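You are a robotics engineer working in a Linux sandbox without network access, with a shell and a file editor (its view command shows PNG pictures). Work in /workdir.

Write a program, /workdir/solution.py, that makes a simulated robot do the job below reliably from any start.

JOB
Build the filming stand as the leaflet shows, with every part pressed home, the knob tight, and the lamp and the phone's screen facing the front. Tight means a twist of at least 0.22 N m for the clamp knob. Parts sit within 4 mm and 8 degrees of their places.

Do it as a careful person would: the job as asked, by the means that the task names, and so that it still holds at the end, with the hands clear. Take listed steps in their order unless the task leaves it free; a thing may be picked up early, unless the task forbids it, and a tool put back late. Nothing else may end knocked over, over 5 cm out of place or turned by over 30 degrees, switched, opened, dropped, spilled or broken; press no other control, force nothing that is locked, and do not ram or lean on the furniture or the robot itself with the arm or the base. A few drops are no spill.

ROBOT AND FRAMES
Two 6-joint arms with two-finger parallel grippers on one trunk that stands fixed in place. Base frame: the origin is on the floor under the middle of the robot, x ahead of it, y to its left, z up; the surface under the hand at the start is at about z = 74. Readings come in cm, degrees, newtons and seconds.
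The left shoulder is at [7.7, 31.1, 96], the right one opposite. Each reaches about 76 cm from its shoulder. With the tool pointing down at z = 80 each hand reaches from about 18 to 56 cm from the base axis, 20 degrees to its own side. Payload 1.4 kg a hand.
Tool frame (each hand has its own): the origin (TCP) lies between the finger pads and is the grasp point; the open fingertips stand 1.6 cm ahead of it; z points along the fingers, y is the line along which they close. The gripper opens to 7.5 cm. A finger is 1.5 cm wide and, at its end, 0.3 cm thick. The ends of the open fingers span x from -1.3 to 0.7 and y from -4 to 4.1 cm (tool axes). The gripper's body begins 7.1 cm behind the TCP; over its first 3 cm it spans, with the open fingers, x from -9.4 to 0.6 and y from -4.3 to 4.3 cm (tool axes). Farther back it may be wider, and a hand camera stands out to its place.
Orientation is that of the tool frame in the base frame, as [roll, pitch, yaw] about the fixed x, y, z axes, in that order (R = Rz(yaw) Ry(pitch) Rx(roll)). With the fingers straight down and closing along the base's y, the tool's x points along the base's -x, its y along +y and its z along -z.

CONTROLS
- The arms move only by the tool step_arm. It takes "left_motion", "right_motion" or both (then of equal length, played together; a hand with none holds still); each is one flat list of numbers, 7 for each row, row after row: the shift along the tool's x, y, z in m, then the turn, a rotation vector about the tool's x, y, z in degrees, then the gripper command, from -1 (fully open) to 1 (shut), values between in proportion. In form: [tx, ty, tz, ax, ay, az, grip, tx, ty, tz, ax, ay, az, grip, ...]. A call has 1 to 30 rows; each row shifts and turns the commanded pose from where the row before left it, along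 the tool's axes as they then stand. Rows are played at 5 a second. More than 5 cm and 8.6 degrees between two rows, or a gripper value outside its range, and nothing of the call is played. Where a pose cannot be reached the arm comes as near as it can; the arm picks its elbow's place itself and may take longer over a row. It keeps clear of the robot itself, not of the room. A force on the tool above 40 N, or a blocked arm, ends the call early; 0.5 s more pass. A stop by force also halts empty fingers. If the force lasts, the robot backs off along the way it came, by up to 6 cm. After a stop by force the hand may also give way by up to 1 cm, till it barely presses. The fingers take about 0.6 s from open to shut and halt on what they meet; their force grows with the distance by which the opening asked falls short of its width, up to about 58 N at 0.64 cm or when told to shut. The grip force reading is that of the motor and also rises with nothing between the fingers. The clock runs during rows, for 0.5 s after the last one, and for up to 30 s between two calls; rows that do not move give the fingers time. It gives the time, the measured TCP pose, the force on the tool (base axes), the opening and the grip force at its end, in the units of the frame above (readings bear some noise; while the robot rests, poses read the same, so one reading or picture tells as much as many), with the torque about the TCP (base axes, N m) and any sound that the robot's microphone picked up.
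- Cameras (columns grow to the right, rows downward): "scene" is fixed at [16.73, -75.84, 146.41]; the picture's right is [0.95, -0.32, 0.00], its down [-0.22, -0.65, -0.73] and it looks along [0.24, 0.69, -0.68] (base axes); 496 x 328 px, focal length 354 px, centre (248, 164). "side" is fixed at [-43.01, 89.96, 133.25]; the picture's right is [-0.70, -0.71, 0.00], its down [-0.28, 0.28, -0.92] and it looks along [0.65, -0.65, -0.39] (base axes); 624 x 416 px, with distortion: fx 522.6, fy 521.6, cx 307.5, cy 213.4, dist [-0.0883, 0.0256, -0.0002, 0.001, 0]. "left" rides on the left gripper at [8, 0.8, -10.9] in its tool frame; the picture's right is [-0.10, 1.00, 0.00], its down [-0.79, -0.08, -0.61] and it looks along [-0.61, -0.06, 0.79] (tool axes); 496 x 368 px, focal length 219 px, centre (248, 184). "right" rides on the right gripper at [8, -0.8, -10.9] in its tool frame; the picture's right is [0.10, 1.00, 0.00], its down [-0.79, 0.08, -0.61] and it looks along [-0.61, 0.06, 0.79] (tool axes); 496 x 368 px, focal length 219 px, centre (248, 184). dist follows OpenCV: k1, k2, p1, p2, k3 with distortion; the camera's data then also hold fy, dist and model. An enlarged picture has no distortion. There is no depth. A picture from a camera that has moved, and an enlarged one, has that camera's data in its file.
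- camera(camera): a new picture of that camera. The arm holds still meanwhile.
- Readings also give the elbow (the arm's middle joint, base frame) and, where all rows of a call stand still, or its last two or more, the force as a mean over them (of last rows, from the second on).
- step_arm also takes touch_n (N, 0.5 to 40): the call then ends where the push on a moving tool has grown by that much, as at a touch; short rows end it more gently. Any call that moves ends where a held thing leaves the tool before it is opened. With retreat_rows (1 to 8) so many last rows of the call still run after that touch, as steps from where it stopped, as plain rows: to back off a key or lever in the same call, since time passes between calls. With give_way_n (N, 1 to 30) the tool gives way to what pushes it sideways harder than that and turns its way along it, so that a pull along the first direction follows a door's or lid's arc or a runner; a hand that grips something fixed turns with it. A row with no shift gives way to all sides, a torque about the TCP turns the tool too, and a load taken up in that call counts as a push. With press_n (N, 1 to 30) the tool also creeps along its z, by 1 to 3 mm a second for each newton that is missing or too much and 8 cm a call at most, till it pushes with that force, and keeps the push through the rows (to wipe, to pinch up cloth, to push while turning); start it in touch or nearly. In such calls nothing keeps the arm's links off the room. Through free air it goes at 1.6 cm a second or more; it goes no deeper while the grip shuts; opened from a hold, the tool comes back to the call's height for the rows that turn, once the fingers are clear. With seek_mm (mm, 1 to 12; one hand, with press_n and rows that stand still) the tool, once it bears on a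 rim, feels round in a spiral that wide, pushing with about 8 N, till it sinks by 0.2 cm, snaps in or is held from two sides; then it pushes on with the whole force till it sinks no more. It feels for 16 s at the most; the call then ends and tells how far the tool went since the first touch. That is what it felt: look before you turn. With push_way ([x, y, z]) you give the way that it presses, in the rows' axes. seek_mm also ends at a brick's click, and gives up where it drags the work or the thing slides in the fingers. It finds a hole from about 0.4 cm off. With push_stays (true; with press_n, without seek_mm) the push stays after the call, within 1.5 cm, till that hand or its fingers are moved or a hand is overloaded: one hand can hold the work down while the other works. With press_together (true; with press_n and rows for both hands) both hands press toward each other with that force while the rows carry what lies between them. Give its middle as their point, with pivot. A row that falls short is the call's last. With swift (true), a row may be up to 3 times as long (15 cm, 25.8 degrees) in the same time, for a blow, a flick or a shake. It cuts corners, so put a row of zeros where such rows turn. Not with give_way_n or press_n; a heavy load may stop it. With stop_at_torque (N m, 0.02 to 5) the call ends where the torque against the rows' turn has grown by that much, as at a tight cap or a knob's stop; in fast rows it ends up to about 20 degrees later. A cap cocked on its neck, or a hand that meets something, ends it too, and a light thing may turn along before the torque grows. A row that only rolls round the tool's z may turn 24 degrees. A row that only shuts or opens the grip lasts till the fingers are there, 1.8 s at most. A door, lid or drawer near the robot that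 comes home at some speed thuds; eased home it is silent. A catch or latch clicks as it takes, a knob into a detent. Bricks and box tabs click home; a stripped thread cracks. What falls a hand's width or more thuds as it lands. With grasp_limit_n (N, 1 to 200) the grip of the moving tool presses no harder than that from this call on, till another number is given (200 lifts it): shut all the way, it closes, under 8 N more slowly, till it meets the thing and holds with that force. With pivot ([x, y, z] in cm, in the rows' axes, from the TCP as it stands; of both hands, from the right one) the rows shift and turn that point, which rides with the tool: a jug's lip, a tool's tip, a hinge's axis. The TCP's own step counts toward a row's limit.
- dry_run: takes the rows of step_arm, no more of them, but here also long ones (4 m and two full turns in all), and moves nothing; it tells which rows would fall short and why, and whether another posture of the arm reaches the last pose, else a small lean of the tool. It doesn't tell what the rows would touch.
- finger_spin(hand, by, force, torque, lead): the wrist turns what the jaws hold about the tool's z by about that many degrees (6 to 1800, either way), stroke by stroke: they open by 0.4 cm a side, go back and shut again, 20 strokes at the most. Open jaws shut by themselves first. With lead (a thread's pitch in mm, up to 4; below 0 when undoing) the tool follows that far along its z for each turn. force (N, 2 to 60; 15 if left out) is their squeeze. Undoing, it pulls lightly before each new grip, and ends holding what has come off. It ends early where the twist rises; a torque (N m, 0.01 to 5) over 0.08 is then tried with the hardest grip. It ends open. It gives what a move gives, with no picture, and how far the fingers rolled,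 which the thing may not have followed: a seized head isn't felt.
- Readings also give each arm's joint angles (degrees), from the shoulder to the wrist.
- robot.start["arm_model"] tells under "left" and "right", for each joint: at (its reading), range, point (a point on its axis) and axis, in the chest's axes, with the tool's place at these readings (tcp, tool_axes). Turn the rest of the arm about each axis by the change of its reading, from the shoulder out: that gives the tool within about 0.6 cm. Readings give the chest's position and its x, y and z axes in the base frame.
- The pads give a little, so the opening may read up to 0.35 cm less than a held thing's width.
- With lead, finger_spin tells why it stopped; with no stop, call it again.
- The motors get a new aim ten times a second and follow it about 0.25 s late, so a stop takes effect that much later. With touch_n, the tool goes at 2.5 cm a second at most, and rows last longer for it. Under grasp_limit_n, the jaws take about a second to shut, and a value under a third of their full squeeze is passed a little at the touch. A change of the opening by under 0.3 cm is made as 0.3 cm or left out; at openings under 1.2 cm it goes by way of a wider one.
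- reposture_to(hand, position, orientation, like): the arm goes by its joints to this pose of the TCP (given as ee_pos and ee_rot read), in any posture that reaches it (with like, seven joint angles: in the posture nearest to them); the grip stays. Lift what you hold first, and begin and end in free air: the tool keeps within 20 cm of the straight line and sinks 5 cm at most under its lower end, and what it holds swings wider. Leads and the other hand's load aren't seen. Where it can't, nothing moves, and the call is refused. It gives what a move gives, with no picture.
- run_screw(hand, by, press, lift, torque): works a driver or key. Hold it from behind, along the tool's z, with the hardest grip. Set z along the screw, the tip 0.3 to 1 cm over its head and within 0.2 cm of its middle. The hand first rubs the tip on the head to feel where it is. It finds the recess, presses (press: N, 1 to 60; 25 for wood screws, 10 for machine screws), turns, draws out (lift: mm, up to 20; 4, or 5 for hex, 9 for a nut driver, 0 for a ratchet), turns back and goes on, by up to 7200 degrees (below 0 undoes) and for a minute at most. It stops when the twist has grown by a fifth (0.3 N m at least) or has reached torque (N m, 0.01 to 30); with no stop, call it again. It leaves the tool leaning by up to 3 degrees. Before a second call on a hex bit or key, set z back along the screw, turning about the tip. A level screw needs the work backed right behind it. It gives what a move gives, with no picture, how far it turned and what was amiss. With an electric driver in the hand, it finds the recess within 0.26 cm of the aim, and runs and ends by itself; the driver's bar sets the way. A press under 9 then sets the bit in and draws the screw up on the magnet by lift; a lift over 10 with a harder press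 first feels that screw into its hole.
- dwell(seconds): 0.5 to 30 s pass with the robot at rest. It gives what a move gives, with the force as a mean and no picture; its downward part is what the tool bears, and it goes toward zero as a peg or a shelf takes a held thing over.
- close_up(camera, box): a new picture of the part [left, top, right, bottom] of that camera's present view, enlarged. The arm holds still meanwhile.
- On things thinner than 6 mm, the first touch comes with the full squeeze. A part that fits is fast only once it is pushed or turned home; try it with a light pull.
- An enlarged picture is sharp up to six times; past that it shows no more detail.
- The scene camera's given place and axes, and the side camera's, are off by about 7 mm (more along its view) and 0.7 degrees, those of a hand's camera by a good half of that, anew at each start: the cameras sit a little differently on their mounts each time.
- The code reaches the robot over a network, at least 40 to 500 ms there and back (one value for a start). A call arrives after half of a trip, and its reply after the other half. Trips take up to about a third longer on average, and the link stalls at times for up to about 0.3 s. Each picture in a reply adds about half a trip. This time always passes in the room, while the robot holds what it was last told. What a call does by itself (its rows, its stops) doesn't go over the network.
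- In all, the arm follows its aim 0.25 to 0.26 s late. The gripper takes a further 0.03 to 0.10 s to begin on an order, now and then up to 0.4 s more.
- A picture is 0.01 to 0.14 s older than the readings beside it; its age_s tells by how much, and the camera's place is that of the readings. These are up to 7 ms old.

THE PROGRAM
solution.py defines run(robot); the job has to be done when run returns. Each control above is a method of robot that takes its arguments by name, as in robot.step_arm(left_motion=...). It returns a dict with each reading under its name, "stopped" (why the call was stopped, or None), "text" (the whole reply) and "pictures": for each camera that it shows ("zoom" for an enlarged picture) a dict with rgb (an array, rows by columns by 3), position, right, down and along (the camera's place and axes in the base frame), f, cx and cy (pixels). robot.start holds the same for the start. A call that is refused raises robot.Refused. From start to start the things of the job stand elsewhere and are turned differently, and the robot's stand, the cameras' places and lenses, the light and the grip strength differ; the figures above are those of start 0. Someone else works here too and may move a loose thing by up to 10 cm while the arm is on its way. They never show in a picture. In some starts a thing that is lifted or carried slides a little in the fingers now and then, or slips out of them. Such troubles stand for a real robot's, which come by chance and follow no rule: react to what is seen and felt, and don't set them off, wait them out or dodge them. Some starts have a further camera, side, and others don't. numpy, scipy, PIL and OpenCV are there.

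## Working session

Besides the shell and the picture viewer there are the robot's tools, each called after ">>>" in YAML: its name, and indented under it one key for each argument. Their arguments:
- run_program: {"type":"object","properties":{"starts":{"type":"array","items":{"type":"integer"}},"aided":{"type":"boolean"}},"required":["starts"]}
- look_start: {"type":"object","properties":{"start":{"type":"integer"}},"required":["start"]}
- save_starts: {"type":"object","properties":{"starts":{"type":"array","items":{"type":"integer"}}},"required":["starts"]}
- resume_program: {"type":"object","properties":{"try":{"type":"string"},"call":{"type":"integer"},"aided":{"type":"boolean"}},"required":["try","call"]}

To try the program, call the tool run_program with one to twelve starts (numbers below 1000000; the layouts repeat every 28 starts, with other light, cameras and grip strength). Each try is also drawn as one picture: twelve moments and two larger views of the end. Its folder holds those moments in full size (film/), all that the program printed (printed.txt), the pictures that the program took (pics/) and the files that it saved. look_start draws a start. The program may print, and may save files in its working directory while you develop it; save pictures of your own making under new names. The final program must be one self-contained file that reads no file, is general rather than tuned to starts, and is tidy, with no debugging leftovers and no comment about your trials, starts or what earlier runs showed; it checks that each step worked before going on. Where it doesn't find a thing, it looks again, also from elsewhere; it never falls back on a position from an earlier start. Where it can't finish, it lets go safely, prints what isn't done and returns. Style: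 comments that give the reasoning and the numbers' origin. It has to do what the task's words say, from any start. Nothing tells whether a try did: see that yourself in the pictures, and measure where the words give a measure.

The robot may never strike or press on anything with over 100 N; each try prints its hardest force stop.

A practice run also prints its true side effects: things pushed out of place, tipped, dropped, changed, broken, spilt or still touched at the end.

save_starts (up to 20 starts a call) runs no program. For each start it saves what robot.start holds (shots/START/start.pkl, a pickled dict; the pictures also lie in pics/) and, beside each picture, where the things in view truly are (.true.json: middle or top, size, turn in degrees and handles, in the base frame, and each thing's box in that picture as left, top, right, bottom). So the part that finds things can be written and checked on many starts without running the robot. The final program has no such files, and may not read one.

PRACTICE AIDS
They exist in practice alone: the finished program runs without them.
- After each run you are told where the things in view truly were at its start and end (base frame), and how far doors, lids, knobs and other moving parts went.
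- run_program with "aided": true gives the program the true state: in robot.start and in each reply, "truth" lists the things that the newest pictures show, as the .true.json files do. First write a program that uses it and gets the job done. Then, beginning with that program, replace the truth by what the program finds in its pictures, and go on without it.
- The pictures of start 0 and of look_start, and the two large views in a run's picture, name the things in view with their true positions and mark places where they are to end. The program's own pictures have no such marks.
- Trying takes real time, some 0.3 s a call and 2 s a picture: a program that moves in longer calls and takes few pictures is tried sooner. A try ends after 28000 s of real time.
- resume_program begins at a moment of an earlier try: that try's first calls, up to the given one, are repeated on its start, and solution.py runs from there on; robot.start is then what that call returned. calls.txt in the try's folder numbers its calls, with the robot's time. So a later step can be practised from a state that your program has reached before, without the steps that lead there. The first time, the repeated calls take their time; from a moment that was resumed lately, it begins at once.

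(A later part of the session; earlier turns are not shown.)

```bash
cd /workdir; cat src/f_arm.py; cat src/d_parts.py
```

```text
from e_belief import *

# --------------------------------------------------------------------------------------
# One arm. Its joints are springs with dry friction, so it is commanded joint by joint: a
# moving joint is led by its friction, and a force is asked for as a stretch of the springs.
# The figures are per joint, measured by moving the arm to and fro and pressing on the table.
# --------------------------------------------------------------------------------------
FRICTION = np.array([0.38, 0.38, 0.38, 0.6, 0.62, 0.6])  # degrees of stretch at which an unloaded joint slips
STIFFNESS = np.radians([80, 80, 80, 10, 10, 10])         # N m for each degree of stretch
FLEX = np.array([0, 0.05, 0.02, 0.5, 0.7, 0.45])         # unread degrees for each N m of load
BACKLASH = np.array([0.16, 0.06, 0.02, 0.045, 0.05, 0.04])
WOBBLE = np.eye(6) * 0.1 ** 2                            # what these leave unexplained
WIDEST = 7.5


class Trouble(Exception):
    """A step did not go as planned."""


def camera_pose(picture):
    u, _, v = np.linalg.svd(np.array([picture["right"], picture["down"], picture["along"]]).T)
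    return pose(u @ v, picture["position"])


class Link:
    """The robot, with an ear for catches: they snap as they take, and pop as they let go."""

    def __init__(self, robot):
        self.robot, self.start, self.Refused, self.open_catches = robot, robot.start, robot.Refused, 0

    def call(self, control, **arguments):
        reply = getattr(self.robot, control)(**arguments)
        heard = str(reply.get("heard"))
        self.open_catches += heard.count("pop") - heard.count("snap")
        return reply


class Arm:
    """Also the frame of its tool. Joint angles are always those that the motors read."""

    def __init__(self, robot, side, room):
        self.robot, self.side, self.belief = robot, side, room.belief
        self.offsets = self.belief.add(np.diag([0.4, 0.5, 0.5, 2.5, 1.0, 1.8]) ** 2)
        self.flex = self.belief.add(np.diag(0.3 * FLEX + 0.01) ** 2)
        self.wobble = self.belief.add(WOBBLE)
        self.root = Frame(room, shift(*foot(side)), spread(1.0, 0.3, 0.4, 0.4, 0.7, 0.1))
        self.load, self.opening, self.slack = None, WIDEST, np.zeros(6)
        self.q = inverse(self._read_pose(robot.start), side)
        self.take(robot.start)
        self.mount = inv(self._read_pose(robot.start)) @ camera_pose(robot.start["pictures"][side])
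        self.eye = Frame(self, self.mount, spread(0.4, 0.3, 0.45, 0.3, 0.3, 0.3))
        self.aim = None  # the commanded joint angles, while they are known
        self.twin = None  # the other arm

    # ---- where the arm truly is

    def _weight(self, q):
        return gravity_torques(chain(q, self.side), self.load.kind.mass if self.load else 0.0)

    def _error(self, q):
        x = self.belief.x
        return x[self.offsets] + x[self.wobble] + (FLEX + x[self.flex]) * self._weight(q) - self.slack

    def frames(self, q):
        return self.root.T @ shift(*-foot(self.side)) @ chain(q + self._error(q), self.side)

    def joints(self, T, rough=False):
        """The readings at which the tool truly has this pose (or each of many)."""
        q = inverse(shift(*foot(self.side)) @ inv(self.root.T) @ T, self.side)
        return q - (self.belief.x[self.offsets] if rough else self._error(q))

    @property
    def T(self):
        key = self.q.tobytes(), self.slack.tobytes(), self.belief.x[:self.root.slot.stop].tobytes(), self.load
        if getattr(self, "_key", None) != key:
            self._key, self._frames = key, self.frames(self.q)
        return self._frames[6]

    def jacobian(self, point):
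        H, J = self.root.jacobian(point), joint_twists(self.frames(self.q), point)
        H[:, self.offsets], H[:, self.wobble], H[:, self.flex] = J, J, J * self._weight(self.q)
        return H

    # ---- readings

    def _read_pose(self, reply):
        return euler_pose(reply[self.side + "_ee_pos"], reply[self.side + "_ee_rot"])

    def take(self, reply, way=()):
        self.reply, self.width = reply, reply[self.side + "_width"]
        self.moved_to(self._read_pose(reply), way)

    def moved_to(self, read_pose, way=()):
        """Note new readings; the way there tells on which side of its backlash each joint lies."""
        q = inverse(read_pose, self.side)
        self.slack = np.clip(self.slack + q - self.q, -BACKLASH, BACKLASH)
        for passed in way:
            self.slack = np.where(np.abs(q - passed) > 0.8, BACKLASH * np.sign(q - passed), self.slack)
        self.belief.fade(self.wobble, math.exp(-norm(q - self.q) / 40), WOBBLE)
        self.q = q

    # ---- commands

    def resync(self):
        """Make the command known again, and free of any push, by commanding the pose that is read."""
        T = forward(self.rest(self.q), self.side)
        try:
            self.take(self.robot.call("reposture_to", hand=self.side, position=T[:3, 3].tolist(), orientation=euler_angles(T).tolist()))
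            self.aim = inverse(T, self.side)
        except self.robot.Refused:
            self.aim = self.rest(self.q)

    def rest(self, q, force=(0, 0, 0)):
        """The command under which the arm stays at q, bears its load and exerts a force at the TCP."""
        frames = chain(q, self.side)
        weight = 9.81 * self.load.kind.mass if self.load else 0.0
        return q + torques(frames, frames[..., 6, :3, 3], np.asarray(force) + weight * Z) / STIFFNESS

    def friction(self, q):
        """The stretch that keeps each joint sliding; it grows by an eighth of the joint's load."""
        return FRICTION + np.abs(self._weight(q)) / 8 / STIFFNESS

    def play(self, aims, **options):
        """Command these joint angles, one row each. False if the robot stopped short."""
        if self.aim is None:
            self.resync()
        poses = forward(np.vstack([self.aim, aims]), self.side)
        steps = []
        for A, B in zip(poses, poses[1:]):
            far, angle = apart(A, B)
            between_rows = slide(A, B, max(1, math.ceil(max(far / 4.8, angle / 8.3))))
            steps += list(inv(between_rows[:-1]) @ between_rows[1:])
        grip = 1 - 2 * self.opening / WIDEST
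        rows = [[*D[:3, 3] / 100, *np.degrees(rotvec(D[:3, :3])), grip] for D in steps]
        way = [self.q] + list(aims[:-3])
        for first in range(0, len(rows), 30):
            reply = self.robot.call("step_arm", **{self.side + "_motion": np.ravel(rows[first:first + 30]).tolist()}, **options)
            self.take(reply, way if first + 30 >= len(rows) else ())
            short = reply["stopped"] or any("out of reach" in key for key in reply)
            self.aim = None if short else np.array(aims[-1])
            if reply["stopped"]:
                # A stop resets the commands of both arms.
                self.twin.aim = None
            if self.load and self.width < 0.4:
                self.aim = None
                raise Trouble(f"the {self.load.name} slipped out of the hand")
            if short:
                return False
        return True

    def follow(self, way, speed=1.0, force=(0, 0, 0), **options):
        """Go through joint waypoints, easing in and out; at speed 1 a row is 3.5 cm or 6 degrees."""
        way = np.vstack([self.q, way])
        poses = forward(way, self.side)
        lengths = [max(far / 3.5, angle / 6, np.abs(b - a).max() / 6) + 1e-6
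                   for a, b, A, B in zip(way, way[1:], poses, poses[1:]) for far, angle in [apart(A, B)]]
        marks, stops = np.r_[0, np.cumsum(lengths)], [0.0]
        while stops[-1] < marks[-1]:
            done = stops[-1]
            stops.append(done + min(speed, 0.25 + 0.6 * done, 0.08 + 0.4 * (marks[-1] - done)))
        Q = np.array([np.interp(stops, marks, joint) for joint in way.T]).T
        # A joint is led only while it has further to go than its shortest slip.
        pace = np.diff(Q, axis=0)
        lead = self.friction(Q[1:]) * np.sign(pace) * (np.abs(pace) > 0.01) * (np.ptp(Q, axis=0) > 0.25)
        arrived = self.play(self.rest(Q[1:], force) + lead, **options)
        if not arrived and self.load and self.load.kind.soft and "left the tool" in str(self.reply["stopped"]):
            # The robot takes the give of foam for a lost load, so the way is taken up again from there.
            rest = Q[2 + np.abs(Q[1:] - self.q).max(1).argmin():]
            return not len(rest) or self.follow(rest, speed, force, **options)
        return arrived

    def line(self, T, speed=0.4, **options):
        """Take the tool to a pose on a straight line."""
        return self.follow(self.joints(slide(self.T, T, 1 + int(apart(self.T, T)[0]))[1:]), speed, **options)

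    def settle(self, T, point, allowed, tries=6):
        """Bring the tool to a pose. allowed: the covariance of a harmless error about the point.

        A joint slips by no less than 0.3 degrees and stops some 0.12 degrees from its aim, so
        each try moves only those few joints that promise the smallest error.
        """
        weights = inv(np.linalg.cholesky(allowed))
        boost = np.zeros(6)
        for _ in range(tries + 1):
            error = weights @ lever(point - self.T[:3, 3]) @ between(self.T, T)
            if norm(error) < 1 or _ == tries:
                break
            J = weights @ joint_twists(self.frames(self.q), point)
            best = norm(error) ** 2, np.zeros(6)
            for chosen in map(np.array, itertools.product((0, 1), repeat=6)):
                step = np.linalg.solve((J * chosen).T @ (J * chosen) + 0.01 * np.eye(6), (J * chosen).T @ error)
                step = np.sign(step) * np.maximum(np.abs(step), 0.3) * chosen
                left = norm(J @ step - error) ** 2 + ((0.12 * J * chosen) ** 2).sum()
                best = min(best, (left, step), key=lambda option: option[0])
            step, before = best[1], self.q
            if not step.any():
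                break
            self.play([self.rest(self.q + step) + np.sign(step) * (self.friction(self.q) + boost)] * 2)
            boost = np.where((step != 0) & (np.abs(self.q - before) < 0.1), boost + 0.22, 0)
        if norm(error) > 4:
            # So large a miss tells that the command is not what it is thought to be.
            self.aim = None
        return norm(error)

    def grip(self, opening):
        """Work the fingers, and wait until they are there or bear on something."""
        self.opening = float(np.clip(opening, 0, WIDEST))
        for _ in range(4):
            self.play([self.rest(self.q)])
            if abs(self.width - self.opening) < 0.3 or self.width > self.opening and self.reply[self.side + "_gripper_force"] > 20:
                break
from c_kinematics import *

# --------------------------------------------------------------------------------------
# The kit. Sizes are measured from enlarged pictures, to about 0.2 mm. Each thing's frame has
# its origin in the middle of its underside, z up as it sits in the stand, the front at -y.
# --------------------------------------------------------------------------------------
TABLE, BOARD = 74.0, 74.6  # heights of the table top and of the work board on it
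PAD = 0.7                  # the middle of a grip lies this far ahead of the TCP, 0.8 cm from the fingertips


class Kind:
    """A sort of thing: its look, a plainer body for clearance, and how it can rest and be held.

    turns: its symmetry about z. rests: the directions of its own that can point down, of which
    the first few (steady) are safe to put it down on. grips: (middle, closing axis, width, cost).
    """

    def __init__(self, name, solids, body=None, turns=1, rests=(-Z,), steady=1, grips=(), mass=0.03, soft=False):
        self.name, self.turns, self.grips, self.mass, self.soft = name, turns, grips, mass, soft
        size = np.ptp(np.vstack([s.corners for s in solids]), axis=0).max()
        self.shape, self.body = Shape(solids, 0.12 if size < 30 else 0.5), Shape(body or solids, None)
        self.symmetries = np.array([turn(Z, 360 * k / turns) for k in range(turns)])
        self.rests = [self.resting(down) for down in rests]
        self.steady = self.rests[:steady]

    def resting(self, down):
        """Its pose on the plane z = 0 with this direction of its own pointing down."""
        R = swing(unit(np.array(down, float)), -Z)
        return shift(*-apply(R, self.shape.middle)[:2], -apply(R, self.shape.corners)[:, 2].min()) @ R

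    def probes(self):
        return surface(self.body.solids, max(0.6, self.body.reach / 9))[0]

    def skin(self):
        return surface(self.body.solids, 0.4)[0]


def both_ways(middle, width, cost=0.0):
    return [(middle, X, width, cost), (middle, Y, width, cost)]


def all_round(height, width):
    return [((0, 0, height), turn(Z, angle)[:3, 0], width, 0.0) for angle in range(0, 180, 15)]


def stand_arm(name, length, colour):
    bar = box(length - 2.89, 1.76, 0, 1.57, colour, ((length + 0.51) / 2, 0))
    return Kind(name, walls((3.39, 3.39), (2.11, 2.11), 0, 2, colour) + bar
                + walls((2.38, 2.38), (1.29, 1.29), 0, 1.99, colour, (length, 0)),
                box(3.4, 3.4, 0, 2, colour) + bar + box(2.4, 2.4, 0, 2, colour, (length, 0)),
                rests=[-Z, Z, (0.5 / length, 1, 0), (0.5 / length, -1, 0)], steady=4,
                grips=[((0, 0, 1.25), Y, 3.4, 0), ((3.9, 0, 1.15), Y, 1.76, 1.5), ((3.9, 0, 0.8), Z, 1.57, 3),
                       ((length, 0, 1.25), Y, 2.4, 4)])


def holed(wide, deep, holes):
    """A wooden block with the mouths of its holes (x, y, width, depth) drawn on top."""
    return box(wide, deep, 0, 2.2, "wood") + [box(w, d, 2.2, 2.21, "hole", (x, y))[0] for x, y, w, d in holes]


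PEG = box(1.19, 1.19, 0, 1.4, "black", radius=0.05)
SOCKET, FRAME = (0, 2.5), (6.8, -3.4)

BASE = Kind("base", box(20, 14, 0, 1.2, "dark", radius=0.2) + walls((3.78, 3.78), (2.1, 2.1), 1.2, 3.4, "dark", SOCKET)
            + walls((3.8, 5.6), (3.2, 5.0), 1.2, 1.79, "dark", FRAME) + box(6.05, 1.82, 1.2, 1.22, "white", (-5.49, -5.4)),
            box(20, 14, 0, 1.2, "dark") + box(3.8, 3.8, 1.2, 3.4, "dark", SOCKET) + box(3.8, 5.6, 1.2, 1.8, "dark", FRAME),
            grips=both_ways((*SOCKET, 2.4), 3.8), mass=1.4)
REMOTE = Kind("shutter remote", box(3.0, 4.8, 0, 1.56, "white", radius=0.28) + lathe([(0.91, 1.56), (0.91, 1.6)], "red"),
              box(3.0, 4.8, 0, 1.6, "white"), turns=2, rests=[-Z, X, Z], steady=2,
              grips=[((0, 0, 1.55), X, 3.0, 0), ((0, 0, 1.55), Y, 4.8, 0.5), ((0, 0, 1.1), X, 3.0, 0.5)])
COLUMN = Kind("column", box(1.95, 1.95, 0, 2.2, "metal") + box(3.17, 3.17, 2.2, 2.56, "metal")
              + box(1.95, 1.95, 2.56, 13.78, "metal") + lathe([(0.4, 13.78), (0.4, 15.6)], "metal", sides=12),
              box(1.96, 1.96, 0, 15.6, "metal") + box(3.2, 3.2, 2.2, 2.6, "metal"),
              turns=4, rests=[(1, 0, 0.054), -Z], mass=0.15,
              grips=[g for z, cost in ((1.1, 1.5), (4, 0.8), (6, 0.3), (8, 0), (10, 0.2), (12.4, 0.6)) for g in both_ways((0, 0, z), 2.0, cost)])
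SLEEVE = Kind("sleeve", walls((3.17, 3.17), (2.11, 2.11), 0, 1.8, "black"), box(3.2, 3.2, 0, 1.8, "black"),
              turns=4, rests=[-Z, X], grips=both_ways((0, 0, 1.2), 3.2))
SHORT_ARM, LONG_ARM = stand_arm("short arm", 7.5, "red"), stand_arm("long arm", 11.5, "blue")
MEDIUM_ARM = stand_arm("medium arm", 8.0, "yellow")
KNOB = Kind("clamp knob", lathe([(1.81, 0), (1.81, 1.79), (1.61, 1.99)], "black")
            + lathe([(0.45, -0.01), (0.45, 0)], "hole", sides=12),
            lathe([(1.87, 0), (1.87, 2.0)], "black", sides=12), turns=24, rests=[-Z, X, Z], steady=2, grips=all_round(1.2, 3.6))
CRADLE = Kind("cradle", PEG + box(15.6, 1.78, 1.4, 1.73, "light") + walls((15.6, 1.78), (15.0, 1.01), 1.73, 3.39, "light"),
              PEG + box(15.6, 1.8, 1.4, 3.4, "light"), turns=2, rests=[Y, Z], mass=0.05,
              grips=[((x, 0, 2.6), Y, 1.8, (x / 4) ** 2) for x in (0, -2.5, 2.5, -5, 5, -6.8, 6.8)]
              + [((x, 0, 2.4), Z, 2.0, (x / 4) ** 2) for x in (-2.6, 2.6, -3.8, 3.8, -5.5, 5.5)])
LAMP = Kind("lamp", PEG + box(2.18, 2.18, 1.4, 2.0, "black", radius=0.08) + box(6.4, 1.94, 2.0, 6.6, "black", radius=0.3)
            + box(5.8, 0.04, 2.28, 6.29, "led", (0, -0.99)),
            PEG + box(2.2, 2.2, 1.4, 2.0, "black") + box(6.4, 2.0, 2.0, 6.6, "black"),
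            rests=[(0, 1, 0.02), (0, -1, 0.02), X, -X, Z], steady=2, mass=0.08,
            grips=[((0, 0, 4.6), Y, 2.0, 0), ((0, 0, 5.5), Y, 2.0, 0.2), ((0, 0, 4.3), X, 6.4, 0.6), ((0, 0, 5.2), X, 6.4, 0.7),
                   ((0, 0, 3.2), X, 6.4, 0.7), ((2.2, 0, 4.3), Z, 4.6, 1.2), ((-2.2, 0, 4.3), Z, 4.6, 1.2), ((0, 0, 1.7), X, 2.2, 1.5)])
MICROPHONE = Kind("microphone", PEG + box(2.2, 2.2, 1.4, 2.59, "black", radius=0.08)
                  + lathe([(0.8, 2.59), (0.8, 5.95), (0.65, 6.1)], "metal"),
                  PEG + box(2.2, 2.2, 1.4, 2.6, "black") + lathe([(0.85, 2.6), (0.85, 6.1)], "metal", sides=8),
                  turns=4, rests=[(1, 0, 0.088)],
                  grips=both_ways((0, 0, 2.3), 2.2) + both_ways((0, 0, 1.9), 2.2, 0.3) + both_ways((0, 0, 4.0), 1.6, 0.4)
                  + both_ways((0, 0, 5.1), 1.6, 0.6))
PHONE = Kind("phone", box(14.8, 0.88, 0, 7.1, "purple", radius=0.35) + box(14.2, 0.02, 0.22, 6.88, "black", (0, -0.45))
             + box(14.2, 0.02, 0.1, 7.0, "purple", (0, 0.45)),
             box(14.8, 0.9, 0, 7.1, "purple"), rests=[Y, -Y], steady=0, mass=0.19,
             grips=[((x, 0, z), Y, 0.9, (x / 2.5) ** 2 + 0.2 * (z < 5)) for x in (0, -2, 2, -4, 4) for z in (5.4, 4.0)]
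             + [((x, y, 3.55), Z, 7.1, 8) for x in (-2.5, 2.5) for y in (-0.5, 0.5)])
WINDSCREEN = Kind("windscreen", lathe([(1.48, 0), (1.645, 0.6), (1.645, 2.8), (1.31, 3.59), (0.59, 4.0)], "orange"),
                  lathe([(1.62, 0), (1.62, 3.2), (1.0, 4.0)], "orange", sides=12), turns=24, rests=[X, -Z], steady=2,
                  grips=all_round(1.3, 3.1) + all_round(2.5, 3.1), mass=0.005, soft=True)
PHONE_BLOCK = Kind("phone block", holed(7, 18, [(-2, 0, 1.06, 15.2), (1.8, 0, 1.36, 1.36)]), box(7, 18, 0, 2.2, "wood"))
# The phone hides much of its block, so at first the two are sought as one.
PHONE_IN_BLOCK = Kind("phone in its block", PHONE_BLOCK.shape.solids + box(0.88, 14.8, 2.2, 7.55, "phone", (-2, 0), 0.35))
PARTS_BLOCK = Kind("parts block", holed(11, 19, [(-3, 7, 2.16, 2.16), (3, 0, 1.36, 1.36), (-3, -6, 1.36, 1.36)]),
                   box(11, 19, 0, 2.2, "wood"))
LEAFLET = Kind("leaflet", box(42, 0.1, 0, 29.7, "white"), box(44, 2, -1, 30.7, "white"), rests=[(0, 0.5, -0.866)])
WORK_BOARD = Kind("work board", box(84, 35, 0, 0.6, "mat"), turns=2)


# --------------------------------------------------------------------------------------
# The hand, in the tool frame, from the description and from pictures of it.
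# --------------------------------------------------------------------------------------
def finger(side, opening, tip=1.33, grow=0.0):
    """Two wedges; the tips close a little ahead of the roots."""
    rings = [[(x, side * y, z) for x, y in ((front + grow, inner), (back - grow, inner),
                                             (front + grow, opening / 2 + thick + grow),
                                             (back - grow, opening / 2 + 0.8 * thick + grow))]
             for z, front, back, thick in ((tip, 0.62, -0.5, 0.29), (-1.2, 0.6, -2.9, 0.76), (-5.6, 0.8, -6.6, 2.39))
             for inner in [opening / 2 - 0.035 + 0.05 * (1.33 - z) - grow / 2]]
    return [Solid(rings[0] + rings[1], "black"), Solid(rings[1] + rings[2], "black")]


PALM = (box(10.2, 8.8, -9.5, -7.1, "black", (-4.4, 0)) + lathe([(3.2, -19), (3.2, -9.5)], "black", (-4.4, 0), 8)
        + box(9.6, 2.4, -13.0, -11.6, "black", (3.3, 0)) + box(3.6, 4.6, -14.2, -10.4, "black", (9.3, 0)))


@functools.lru_cache(None)
def hand_outline(opening, camera):
    """What the hand hides; its own camera is left out when that camera is the one that looks."""
    roots = box(9.3, opening + 4.9, -7.1, -5.6, "black", (-3.85, 0))
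    return Shape(finger(1, opening, 1.42, 0.09) + finger(-1, opening, 1.42, 0.09) + roots + PALM[:4 if camera else 2], None)


def hand_probes():
    """Small balls (x, y, z, radius, side) that cover the shut hand; side says which way a ball goes on opening."""
    tip, wedge = finger(1, 0, 1.5, 0.04)
    root = box(9.3, 2.2, -7.1, -5.6, "black", (-3.85, 1.3))
    rows = [np.c_[points * (1, side, 1), np.full(len(points), radius), np.full(len(points), side)]
            for solids, spacing, radius in (([tip], 0.7, 0.0), ([wedge] + root, 1.6, 0.3))
            for points in [surface(solids, spacing)[0]] for side in (1, -1)]
    palm = surface([Solid(s.corners - 0.3 * np.sign(s.corners - s.corners.mean(0)), "black") for s in PALM], 1.6)[0]
    return np.vstack(rows + [np.c_[palm, np.full(len(palm), 0.6), np.zeros(len(palm))]])


HAND = hand_probes()


def hand_points(opening):
    """The middles of these balls at one opening, or at each of many."""
    return HAND[:, :3] + np.multiply.outer(np.asarray(opening) / 2, np.outer(HAND[:, 4], Y))


# Larger balls (link, centre, radius) for the whole arm; link 6 is the tool.
ARM_BALLS = ([(1, (0, 0, z), 5.0) for z in (2, 9, 16, 24)] + [(2, (-5.5, 0, z), 4.8) for z in (3, 10, 17, 24)]
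             + [(3, (0, 0, 6), 4.8), (3, (-4, 0, 7), 4.0)]
             + [(6, centre, radius) for centre, radius in (((-4.4, 0, -15), 4.0), ((-6, 0, -7), 6.0), ((-2, 0, -7), 6.0),
                                                           ((-1, 0, -1.5), 4.2), ((3, 0, -12.3), 2.0), ((9.3, 0, -12.3), 2.8))])
BALL_RADII = np.array([radius for _, _, radius in ARM_BALLS])
LINK_BALLS = sum(link < 6 for link, _, _ in ARM_BALLS)
FINGER_BALL = LINK_BALLS + 3


def arm_balls(frames):
    return np.stack([frames[..., link, :3, :3] @ np.array(centre, float) + frames[..., link, :3, 3]
                     for link, centre, _ in ARM_BALLS], -2)


# The beam, the shoulders and the pole, with the margin that the robot keeps from them (found with dry_run).
TRUNK = Shape(box(32.8, 87, 79.3, 85.9, "black") + box(12, 12, 85, 170, "black")
              + [lathe([(6.2, 85), (6.2, 100)], "black", foot(side)[:2], 12)[0] for side in SIDES], None)
```

```bash
cd /workdir; cat solution.py; cat dev/aid.py; head -30 src/a_geom.py; for f in src/*.py; do head -3 $f; done; cat l2 l3
```

```text
import sys; sys.path[:0]=['/workdir/dev','/workdir/src']
import aid
def run(robot): aid.main(robot)
"""logging hooks"""
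from harness import *
import k_job,builtins
from k_job import Job,Scout,wrist_lever
sl=lambda T:round(math.degrees(math.acos(np.clip(-T[2,2],-1,1))))
def wrap(cls,name,before=None,after=None):
    f=getattr(cls,name)
    def g(self,*a,**k):
        if before: before(self,*a,**k)
        r=f(self,*a,**k)
        if after: after(self,r,*a,**k)
        return r
    setattr(cls,name,g)
def hooks(robot):
    now=lambda j=0:f"[{robot.n} t={robot.last['t']:.0f} cpu={time.process_time():.0f}]"
    wrap(Job,'grasp',lambda j,th,p:log(now(j),'GRASP',th.name,p.arm.side,f'cost {p.cost:.1f} slant {sl(th.T@p.grasp)}','skew'*p.skewed,'at',th.middle.round(1),'grip',p.grasp[:3,3]),
         lambda j,r,th,p:log('  width',p.arm.width,'want',p.width,'off',between(th.T@p.grasp,p.arm.T)*DEG))
    wrap(Job,'take',None,lambda j,r,th,p:log('  in hand',between(inv(p.grasp),th.local)*DEG))
    st=lambda tag:(lambda j,r,p:log(' ',now(j),tag,'off',between(p.T,p.arm.load.T)*DEG,'h %.2f'%j.height(p)))
    wrap(k_job.Planner,'direct',None,lambda p,r,arm,g:log('  direct %.1f'%r.cost))
    wrap(Job,'sink',None,st('sink'))
    def hov(j,r,p,*a,**k): j._h=between(p.T,p.arm.load.T)*DEG
    wrap(Job,'hover',None,hov)
    def tapped(j,r,p,aside,*a):
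        d=between(p.T,p.arm.load.T)*DEG;log(f'  tap[{j.robot.n}] aim',np.array(aside),'hover',j._h[:2],'land',d[:2],'h %.2f'%(j.height(p)-p.goal.depth),'rot',d[3:].round(1))
    wrap(Job,'tap',None,tapped)
    wrap(Job,'enter',lambda j,p:log(now(j),'FIT',p.arm.side,f'cost {p.cost:.1f} slant {sl(j.tool_at(p,0))} short {p.short:.1f}'))
    wrap(Job,'look_at_seat',None,lambda j,r,arm,th,g:log(' ',now(j),'left high %.2f'%r,truth_of(j.robot,th) or ''))
    wrap(Job,'drag',None,lambda j,r,base,p,path:log(' ',now(j),'dragged off',between(path[-1],base.T)*DEG))
    wrap(Job,'set_down',lambda j,p:log(now(j),'PUT',p.T[:3,3]))
    wrap(Job,'push',None,lambda j,r,arm,**k:log(' ',now(j),'push snap',j.robot.open_catches<=0,'lever %.1f'%wrist_lever(arm.T)))
    wrap(Job,'fit_part',lambda j,k,g,a:(save(j,j.robot,k.name),log(now(j),'STEP',k.name,'afresh'*a)),None)
    wrap(Job,'move_base',lambda j:(save(j,j.robot,'base'),log(now(j),'STEP base')),None)
    wrap(Job,'look_over',lambda j:(save(j,j.robot,'over'),log(now(j),'STEP over')),lambda j,r:log(now(j),'WRONG',r,{t.name[:5]:round(t.local[2,3]-g.local[2,3],2) for t,g in j.done.values()}))
    wrap(Search,'adopt',None,lambda s,r,k,res,*a:log('  adopt',k.name,f'{res.score:.2f}','clear'*int(res.clear),r.middle.round(1),'tilt %d'%sl(r.T@turn(X,180)),len(s.clues),'views'))
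    wrap(Search,'collect',None,lambda s,r,*a:log(' ',now(),'collected; missing',[k.name for k in r]))
    wrap(Scout,'look_for',None,lambda s,r,th,*a:r.score>.12 or log('  notfound',th.name,f'{r.score:.2f}'))
    wrap(Scout,'take_stock',lambda s,a,b:save((s,a,b),robot,'stock'))
    wrap(Scout,'seek',lambda s,th:log(now(),'SEEK',th.name))
    def pr(*a):
        builtins.print(*a);log(now(),'SAYS',*a)
        if sys.exc_info()[0] and sys.exc_info()[0] is not Trouble: log(traceback.format_exc())
    k_job.print=sys.modules['j_scout'].print=pr
def stop(*a): raise SystemExit
def main(robot,survey_only=False):
    try:
        r=resumed(robot)
        if r:
            hooks(r[0]);j=r[1];k_job.Job=lambda robot:(setattr(k_job,'Job',Job),j)[1]
            j.scout.survey=lambda:None
            if j.built: j.move_base=lambda:None
            k_job.run(r[0])
        else:
            robot=Proxy(robot)
            if survey_only: Scout.take_stock=stop
            hooks(robot);patch();k_job.run(robot)
    except SystemExit: pass
    except Exception: log(traceback.format_exc())
import functools
import itertools
import math

import cv2
import numpy as np
from scipy.spatial import ConvexHull, cKDTree

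cv2.setNumThreads(1)

# --------------------------------------------------------------------------------------
# Rigid motions. Lengths are in cm, angles in degrees unless a name says otherwise.
# --------------------------------------------------------------------------------------
X, Y, Z = np.eye(3)


def unit(v):
    return v / np.maximum(np.linalg.norm(v, axis=-1, keepdims=True), 1e-12)


def norm(v):
    return float(np.linalg.norm(v))


def rot(vector):
    """Rotation matrix of a rotation vector in radians."""
    return cv2.Rodrigues(np.asarray(vector, float))[0]


def rotations(vectors):
import functools
import itertools
import math
from a_geom import *

# --------------------------------------------------------------------------------------
from b_vision import *

# --------------------------------------------------------------------------------------
from c_kinematics import *

# --------------------------------------------------------------------------------------
from d_parts import *

# --------------------------------------------------------------------------------------
from e_belief import *

# --------------------------------------------------------------------------------------
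from f_arm import *

# --------------------------------------------------------------------------------------
from g_bench import *

# --------------------------------------------------------------------------------------
from h_plan import *

# --------------------------------------------------------------------------------------
from i_search import *

# --------------------------------------------------------------------------------------
from j_scout import *

# --------------------------------------------------------------------------------------
#!/bin/bash
# l2 start [from-pattern] : condensed log
cd /workdir; d=$(ls -d runs/* | grep "start$1\$" | tail -1); echo $d; awk "/${2:-.}/{f=1} f" $d/log.txt | grep -v "${3:-^  o[0-9]\|settle\|cands\|CHECK\|^    \|aid.py}" | sed 's/  */ /g; s/\[ /[/g; s/ \]/]/g; s/\([[ -]\)0\./\1./g' | cut -c1-${4:-200}
#!/usr/bin/env python3
# l3 run-prefix|start : one line per step
import sys,glob,re
def folders(a):
    g=sorted(glob.glob(f'/workdir/runs/*_start{a}'))
    return g[-1:] if g and not a.startswith('0') and not a.endswith('_') else sorted(glob.glob(f'/workdir/runs/{a}*'))
for a in sys.argv[1:]:
  for d in folders(a):
    out=[d.split('/')[-1]+':']
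    taps=0
    for l in open(d+'/log.txt'):
        m=re.match(r'\s*\[(\d+) t=(\d+) cpu=(\d+)\] (STEP|SAYS|SEEK|WRONG|PUT|GRASP|left high|push snap) ?(.*)',l)
        if 'tap[' in l: taps+=1;continue
        if 'Traceback' in l: out.append('TRACEBACK')
        if not m: continue
        if taps: out.append(f't{taps}');taps=0
        n,t,c,k,r=m.groups()
        if k=='STEP': out.append(f'|{r.strip().split()[-1][:6] if "arm" not in r else r[:4]}@{n}')
        elif k=='SAYS': out.append(f'<<{n} {r.replace("Trying again: ","")}>>')
        elif k=='WRONG': out.append('WRONG '+r.split("{")[0])
        elif k=='GRASP': out.append('L' if ' left ' in r else 'R')
        elif k=='left high': out.append('h'+r.split()[0]) if abs(float(r.split()[0]))>.2 else 0
        elif k=='push snap': out.append('nosnap') if 'False' in r else 0
        else: out.append(k)
    print(' '.join(out),f't={t}')
```

```bash
cd /workdir; cat src/g_bench.py; cat src/e_belief.py
```

```text
from f_arm import *

# --------------------------------------------------------------------------------------
# The workplace as a whole: looking at things, and finding a free way among them.
# --------------------------------------------------------------------------------------
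SLIP = spread(0.5, 0.05, 0.5, 2, 9, 2)  # how a thing may slide between the pads, in the tool's axes
NUDGE = spread(0.8, 0.8, 0, 0, 0, 8)    # how a thing may be pushed about on the table
ATTITUDES = np.array([turn(Y, -outward) @ turn(X, sideways) @ turn(Z, yaw) @ turn(Y, 180) for outward in range(-30, 61, 10)
                      for sideways in range(-40, 41, 20) for yaw in range(-90, 91, 30)])


class Bench:
    def __init__(self, robot):
        self.robot, self.room, self.things = robot, Room(), []
        self.belief, self.reserved, self.unseen, self.greys = self.room.belief, [], [], {}
        self.arms = {side: Arm(robot, side, self.room) for side in SIDES}
        self.arms["left"].twin, self.arms["right"].twin = self.arms["right"], self.arms["left"]
        self.lenses = robot.start["pictures"]
        self.eyes = {name: self.arms[name].eye if name in SIDES else
                     Frame(self.room, camera_pose(picture), spread(0.9, 0.9, 0.9, 0.9, 0.9, 0.9))
                     for name, picture in self.lenses.items()}

    def add(self, kind, T, cov):
        self.things.append(Thing(kind, self.room, T, cov))
        return self.things[-1]

    @property
    def board(self):
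        return next(t for t in self.things if t.kind is WORK_BOARD)

    def all(self, kind):
        return [t for t in self.things if t.kind is kind]

    def standing(self):
        return [t for t in self.things if not isinstance(t.parent, Arm)]

    def on_table(self, points):
        """Roughly: the table goes on for 20 cm round the board, but for 4 cm only at the robot's side."""
        if not self.all(WORK_BOARD):
            return (np.abs(points[..., :2] - (48, 0)) < (34, 68)).all(-1)
        return (np.abs(apply(inv(self.board.T), points)[..., :2] - (0, 5)) < (62, 30)).all(-1)

    def lay(self, thing):
        """A thing lies loose from now on. What lies on the board goes along if the board is pushed."""
        on_board = (np.abs(apply(inv(self.board.T), thing.middle)[:2]) < (42, 17.5)).all()
        thing.hand_to(self.board if on_board else self.room)

    def loose(self, thing):
        return thing.parent in (self.room, self.board)

    def rides_on(self, thing, other):
        return isinstance(thing, Thing) and (thing.parent is other or self.rides_on(thing.parent, other))

    # ---- looking

    def view(self, name, picture):
        """Wrap a picture with its camera and with what the robot hides in it."""
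        arm = self.arms.get(name)
        if arm:
            arm.moved_to(camera_pose(picture) @ inv(arm.mount))
        covers = [(hand_outline(round(a.width, 1), a is not arm), inv(self.eyes[name].T) @ a.T) for a in self.arms.values()]
        covers += [(TRUNK, inv(self.eyes[name].T))] * (arm is None)
        balls = [ball for a in self.arms.values() if a is not arm
                 for ball in zip(arm_balls(a.frames(a.q))[:LINK_BALLS], BALL_RADII)]
        view = View(picture, self.eyes[name].T, covers, balls)
        view.eye, view.name = self.eyes[name], name
        return view

    def picture(self, name, points=None, margin=1.0):
        """A new picture, enlarged round some points with a margin in cm."""
        lens = View(self.lenses[name], self.eyes[name].T)
        if points is None:
            half, middle = lens.size / 2, lens.size / 2
        else:
            pixels = np.clip(lens.project(points), 0, lens.size)
            near = max(np.linalg.norm(points - lens.camera[:3, 3], axis=1).min(), 5)
            half = np.ptp(pixels, axis=0) / 2 + margin * lens.f / near
            # An enlarged picture is sharp up to six times.
            half = lens.size / 2 * np.clip((half / (lens.size / 2)).max(), 1 / 6, 1)
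            middle = np.clip((pixels.min(0) + pixels.max(0)) / 2, half, lens.size - half)
        corners = [int(round(v)) for v in (*(middle - half), *(middle + half))]
        return self.view(name, self.robot.call("close_up", camera=name, box=corners)["pictures"]["zoom"])

    def keep(self, view):
        """Pin a view's camera to the room, so that the view stays of use after the arm has moved on."""
        view.eye = Frame(view.eye, np.eye(4), np.zeros((6, 6)))
        view.eye.hand_to(self.room)
        return view

    def hiders(self, *but):
        return [(t.kind.body, t.T) for t in self.things if t not in but and t.kind is not WORK_BOARD]

    def observe(self, view, thing, least=0.35, jump=None):
        """Fit a thing in a view and, if enough of its edges are there, believe it. Returns the fit.

        jump: the covariance of a slip or a push that the thing may or may not have had.
        """
        T, view.camera = thing.T, view.eye.T
        H = thing.jacobian(T[:3, 3]) - view.eye.jacobian(T[:3, 3])
        # However sharp the picture, the shapes and the lens are true to 0.15 mm across, 0.4 % in range.
        # The width of squashed foam is known to 3 %.
        sight = thing.middle - view.camera[:3, 3]
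        floor = spread(0.015, 0.015, 0.015, 0.15, 0.15, 0.15)
        floor[:3, :3] += (0.004 if thing.shape is thing.kind.shape else 0.03) ** 2 * np.outer(sight, sight)
        prior = self.belief.covariance(H) + floor
        others = [(t.shape, t.T) for t in self.things if t is not thing and t.kind is not WORK_BOARD]
        result = fit([view], [(thing.shape, np.eye(4))], T, prior, others)
        if jump is not None:
            wider = prior + turned(thing.parent.T) @ jump @ turned(thing.parent.T).T
            moved = max((fit([view], [(thing.shape, np.eye(4))], T, wider, others, start, wide=start is None)
                         for start in (result.T, None, None)), key=lambda option: option.support)
            change = between(T, moved.T)
            surprise = change @ inv(prior + moved.cov) @ change
            better = moved.support > result.support + (-0.02 if surprise > 25 else 0.07)
            # A few edge points can be fitted almost anywhere.
            if better and moved.support >= least and moved.count > 35:
                thing.loosen(jump)
                result, prior = moved, wider
        if result.support >= least:
            self.believe(H, T, prior, result, floor)
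        return result

    def believe(self, H, T, prior, result, floor):
        self.belief.update(H, result.information, (result.information + inv(prior)) @ between(T, result.T), floor)

    def rests_like(self, thing, T):
        """A thing has come to rest with the height and the lean of this pose."""
        goal = nudge(thing.T, np.r_[0, 0, T[2, 3] - thing.T[2, 3], rotvec(swing(thing.T[:3, :3] @ T[2, :3], Z)[:3, :3])])
        information = inv(spread(1e3, 1e3, 0.02, 0.1, 0.1, 1e4))
        self.belief.update(thing.jacobian(thing.T[:3, 3]), information, information @ between(thing.T, goal), 0)

    def calibrate_eye(self, arm):
        """Find where the hand's camera truly sits, from the fingers in its picture."""
        fingers = Shape(finger(1, arm.width) + finger(-1, arm.width))
        view = self.picture(arm.side, apply(arm.T, fingers.corners[fingers.corners[:, 2] > -2]), 1.5)
        view.covers = []
        T = arm.T
        H = arm.jacobian(T[:3, 3]) - arm.eye.jacobian(T[:3, 3])
        floor = spread(0.03, 0.02, 0.05, 0.3, 0.3, 0.3)
        prior = self.belief.covariance(H) + floor
        result = fit([view], [(fingers, np.eye(4))], T, prior)
        if result.support > 0.4:
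            self.believe(H, T, prior, result, floor)
        return result

    # ---- clearance

    def obstacles(self, *but):
        return [(t.kind.body, t.T) for t in self.standing() if t not in but] + self.unseen

    def gaps(self, points, radii, obstacles, table=True):
        """For each row of balls: the least distance to the table and the obstacles, up to 4 cm."""
        gap = np.minimum((points[..., 2] - radii - TABLE).min(-1), 4.0) if table else np.full(len(points), 4.0)
        low, high = points.min(-2), points.max(-2)
        for shape, T in obstacles:
            corners = apply(T, shape.corners)
            lower, upper = corners.min(0) - 4 - radii.max(), corners.max(0) + 4 + radii.max()
            rows = np.flatnonzero(((high > lower) & (low < upper)).all(-1))
            row, ball = np.nonzero(((points[rows] > lower) & (points[rows] < upper)).all(-1))
            if len(row):
                np.minimum.at(gap, rows[row], shape.distance(apply(inv(T), points[rows[row], ball])) - radii[ball])
        return gap

    def hand_gaps(self, tools, opening, obstacles):
        return self.gaps(apply(tools, hand_points(opening)), HAND[:, 3], obstacles + [(TRUNK, np.eye(4))])

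    def thing_gaps(self, kind, poses, obstacles):
        return self.gaps(apply(poses, kind.probes), np.zeros(len(kind.probes)), obstacles)

    def arm_gaps(self, arm, frames, obstacles, other=True):
        """The links against the things and the trunk, and the whole arm against the other arm."""
        balls = arm_balls(frames)
        gap = np.minimum(self.gaps(balls[:, :LINK_BALLS], BALL_RADII[:LINK_BALLS], obstacles),
                         (TRUNK.distance(balls[:, 6:LINK_BALLS]) - BALL_RADII[6:LINK_BALLS]).min(-1) + 1)
        if other:
            theirs = arm_balls(arm.twin.frames(arm.twin.q))
            apart_by = np.linalg.norm(balls[:, :, None] - theirs, axis=-1) - BALL_RADII[:, None] - BALL_RADII
            gap = np.minimum(gap, apart_by.min((1, 2)) - 3)
        return gap

    def clearance(self, arm, Q, other=True):
        frames = arm.frames(Q)
        obstacles = self.obstacles() + [(t.kind.body, t.T) for t in self.things if other and t.parent is arm.twin]
        gap = np.minimum(self.arm_gaps(arm, frames, obstacles, other),
                         self.hand_gaps(frames[:, 6], max(arm.width, arm.opening), obstacles))
        if arm.load:
            gap = np.minimum(gap, self.thing_gaps(arm.load.kind, frames[:, 6] @ arm.load.local, obstacles))
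        return gap

    # ---- going places

    def route(self, arm, goal):
        """Joint waypoints to the goal that keep 2 cm clear, or near the ends as clear as these are."""
        ends = np.array([arm.q, goal])
        tools, end_gaps = arm.frames(ends)[:, 6], self.clearance(arm, ends)

        def lifted(end, height):
            return np.clip(arm.joints(shift(z=max(0, height - tools[end, 2, 3])) @ tools[end]), LOW + 1, HIGH - 1)

        def candidates():
            yield []
            for rise in (3, 6, 9, 13, 17, 22):
                height = tools[:, 2, 3].min() + rise
                yield [lifted(0, height), lifted(1, height)]
            for rise in (2, 5, 9):
                height = tools[:, 2, 3].max() + rise
                yield [lifted(0, height), lifted(1, height)]
            for attempt in range(120):
                up = [lifted(end, tools[end, 2, 3] + RANDOM.uniform(0, 14)) for end in (0, 1)]
                via = (up[0] + up[1]) / 2 + (RANDOM.normal(size=6) * (8, 8, 10, 15, 10, 25) - (0, 8, 5, 0, 0, 0)) * (0.4 + attempt / 70)
                yield [up[0], np.clip(via, LOW + 1, HIGH - 1), up[1]]

        best = -np.inf, None
        for vias in candidates():
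            way = np.array([arm.q, *vias, goal])
            marks = np.r_[0, np.cumsum(np.abs(np.diff(way, axis=0)) @ (0.7, 0.6, 0.6, 0.4, 0.3, 0.15) + 1e-6)]
            stops = np.linspace(0, marks[-1], 3 + int(marks[-1] / 2))
            Q = np.array([np.interp(stops, marks, joint) for joint in way.T]).T
            needed = np.minimum(2.0, np.minimum(end_gaps[0] + 0.08 * stops, end_gaps[1] + 0.08 * stops[::-1]) - 0.25)
            spare = (self.clearance(arm, Q) - needed).min()
            if spare >= 0:
                return Q[1:]
            best = max(best, (spare, Q[1:]), key=lambda option: option[0])
        if best[0] < -1.0:
            raise Trouble(f"no free way for the {arm.side} arm")
        return best[1]

    def go(self, arm, T, speed=1.0):
        goal = arm.joints(T)
        if leeway(goal) < -1:
            raise Trouble(f"out of the {arm.side} arm's reach")
        if not arm.follow(self.route(arm, goal), speed):
            raise Trouble(f"the {arm.side} arm was stopped on its way")

    def park(self, arm):
        """Out to the arm's own side and a little back, where it is in the way of neither the other arm nor the cameras."""
        T = shift(*foot(arm.side)) @ turn(Z, 105 * SIDES[arm.side]) @ shift(19, 0, 4) @ turn(Y, 180)
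        if apart(arm.T, T)[0] > 4:
            self.go(arm, T)

    def viewpoints(self, point, distance, avoid):
        """Arms and tool poses from which a hand's camera has a clear sight of a point, the best first."""
        options = []
        for arm in self.arms.values():
            # The fingers fill the lower half of the picture, so the point goes into the upper half.
            sight = apply(arm.eye.local, distance * unit(Z - 0.38 * Y))
            tools = shift(*point) @ turn(Z, heading(point - foot(arm.side))) @ ATTITUDES @ shift(*-sight)
            Q, rays = arm.joints(tools, True), unit(apply(tools, arm.eye.local[None, :3, 3])[:, 0] - point)
            cost = 10 * (1 - rays[:, 2]) + 5 / np.maximum(leeway(Q), 1) + np.abs(Q - arm.q).max(1) / 100
            for eye in avoid:
                cost += 6 * np.clip((rays @ unit(eye - point) - 0.85) / 0.15, 0, 1)
            good = np.flatnonzero(leeway(Q) > 3)
            options += [(cost[i], arm, tools[i], rays[i]) for i in good[self.clearance(arm, Q[good], False) > 2]]
        for _, arm, T, ray in sorted(options, key=lambda option: option[0]):
            line = point + np.outer(np.arange(5, distance - 5), ray)
            if self.gaps(line[None], np.zeros(len(line)), self.hiders())[0] > 0.7:
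                yield arm, T

    def go_look(self, point, distance, avoid=()):
        """Bring a hand's camera over a point, this near if it can, and unlike the eyes to avoid."""
        for further in (0, 6, 12, 18):
            for arm, T in self.viewpoints(point, distance + further, avoid):
                self.park(arm.twin)
                self.go(arm, T)
                return arm
        raise Trouble("no place to look from")
from d_parts import *

# --------------------------------------------------------------------------------------
# What is known, and how well. The arms read some degrees off and the cameras sit askew, so
# one Kalman filter holds their errors together with the places of all things. Each picture
# then corrects whichever of them is most in doubt.
# --------------------------------------------------------------------------------------
class Belief:
    def __init__(self):
        self.x, self.P = np.zeros(0), np.zeros((0, 0))

    def add(self, cov):
        """New variables; returns their slot."""
        slot = slice(len(self.x), len(self.x) + len(cov))
        self.x, self.P = np.pad(self.x, (0, len(cov))), np.pad(self.P, (0, len(cov)))
        self.P[slot, slot] = cov
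        return slot

    def zeros(self):
        return np.zeros((6, len(self.x)))

    def covariance(self, H):
        return H @ self.P @ H.T

    def define(self, slot, H, noise):
        """Let a slot's error be H times the present errors, plus some noise."""
        shared, own = H @ self.P, self.covariance(H) + noise
        self.x[slot], self.P[slot], self.P[:, slot] = 0, shared, shared.T
        self.P[slot, slot] = own

    def fade(self, slot, keep, cov):
        """Let a slot forget part of its value and tend back to its first covariance."""
        self.x[slot] *= keep
        self.P[slot] *= keep
        self.P[:, slot] *= keep
        self.P[slot, slot] += (1 - keep ** 2) * cov

    def update(self, H, information, evidence, floor):
        """Take in a measurement of H x in information form; it is never trusted beyond the floor."""
        gain = self.P @ H.T @ inv(np.eye(len(H)) + information @ (self.covariance(H) + floor))
        self.x += gain @ evidence
        self.P -= gain @ information @ H @ self.P
        self.P = (self.P + self.P.T) / 2


def turned(T):
    """Carries a twist from a frame's own axes to its parent's."""
    return np.kron(np.eye(2), T[:3, :3])


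class Room:
    """The parent of all frames that ride on nothing."""

    def __init__(self):
        self.belief, self.T = Belief(), np.eye(4)

    def jacobian(self, point):
        return self.belief.zeros()


class Frame:
    """A pose in a parent frame, known but for a small twist."""

    def __init__(self, parent, local, cov):
        self.belief, self.parent, self.anchor = parent.belief, parent, local
        self.slot = self.belief.add(cov)

    @property
    def local(self):
        return nudge(self.anchor, self.belief.x[self.slot])

    @property
    def T(self):
        return self.parent.T @ self.local

    def jacobian(self, point):
        """The twist about a point in the room that each of the filter's variables gives this frame."""
        H = self.parent.jacobian(point)
        H[:, self.slot] += lever(point - self.T[:3, 3]) @ turned(self.parent.T)
        return H

    def reset(self, parent, local, cov):
        """Start anew from a pose in a parent frame."""
        self.parent, self.anchor = parent, local
        self.belief.define(self.slot, self.belief.zeros(), cov)

    def hand_to(self, parent):
        """Ride on another frame from now on, from the same pose and with the same doubts."""
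        T = self.T
        H = turned(parent.T).T @ (self.jacobian(T[:3, 3]) - parent.jacobian(T[:3, 3]))
        self.belief.define(self.slot, H, 0)
        self.parent, self.anchor = parent, inv(parent.T) @ T

    def loosen(self, cov):
        """It may have moved in its parent frame by this much."""
        self.belief.P[self.slot, self.slot] += cov


class Thing(Frame):
    def __init__(self, kind, parent, local, cov):
        super().__init__(parent, local, cov)
        self.kind, self.name, self.shape = kind, kind.name, kind.shape
        self.sure = False     # a search has left no doubt of what it is and how it lies
        self.checked = False  # seen from near since it last may have moved
        self.tumbled = False  # it has fallen, and may lie any way up

    @property
    def middle(self):
        return apply(self.T, self.kind.shape.middle)

    @property
    def corners(self):
        return apply(self.T, self.kind.body.corners)
```

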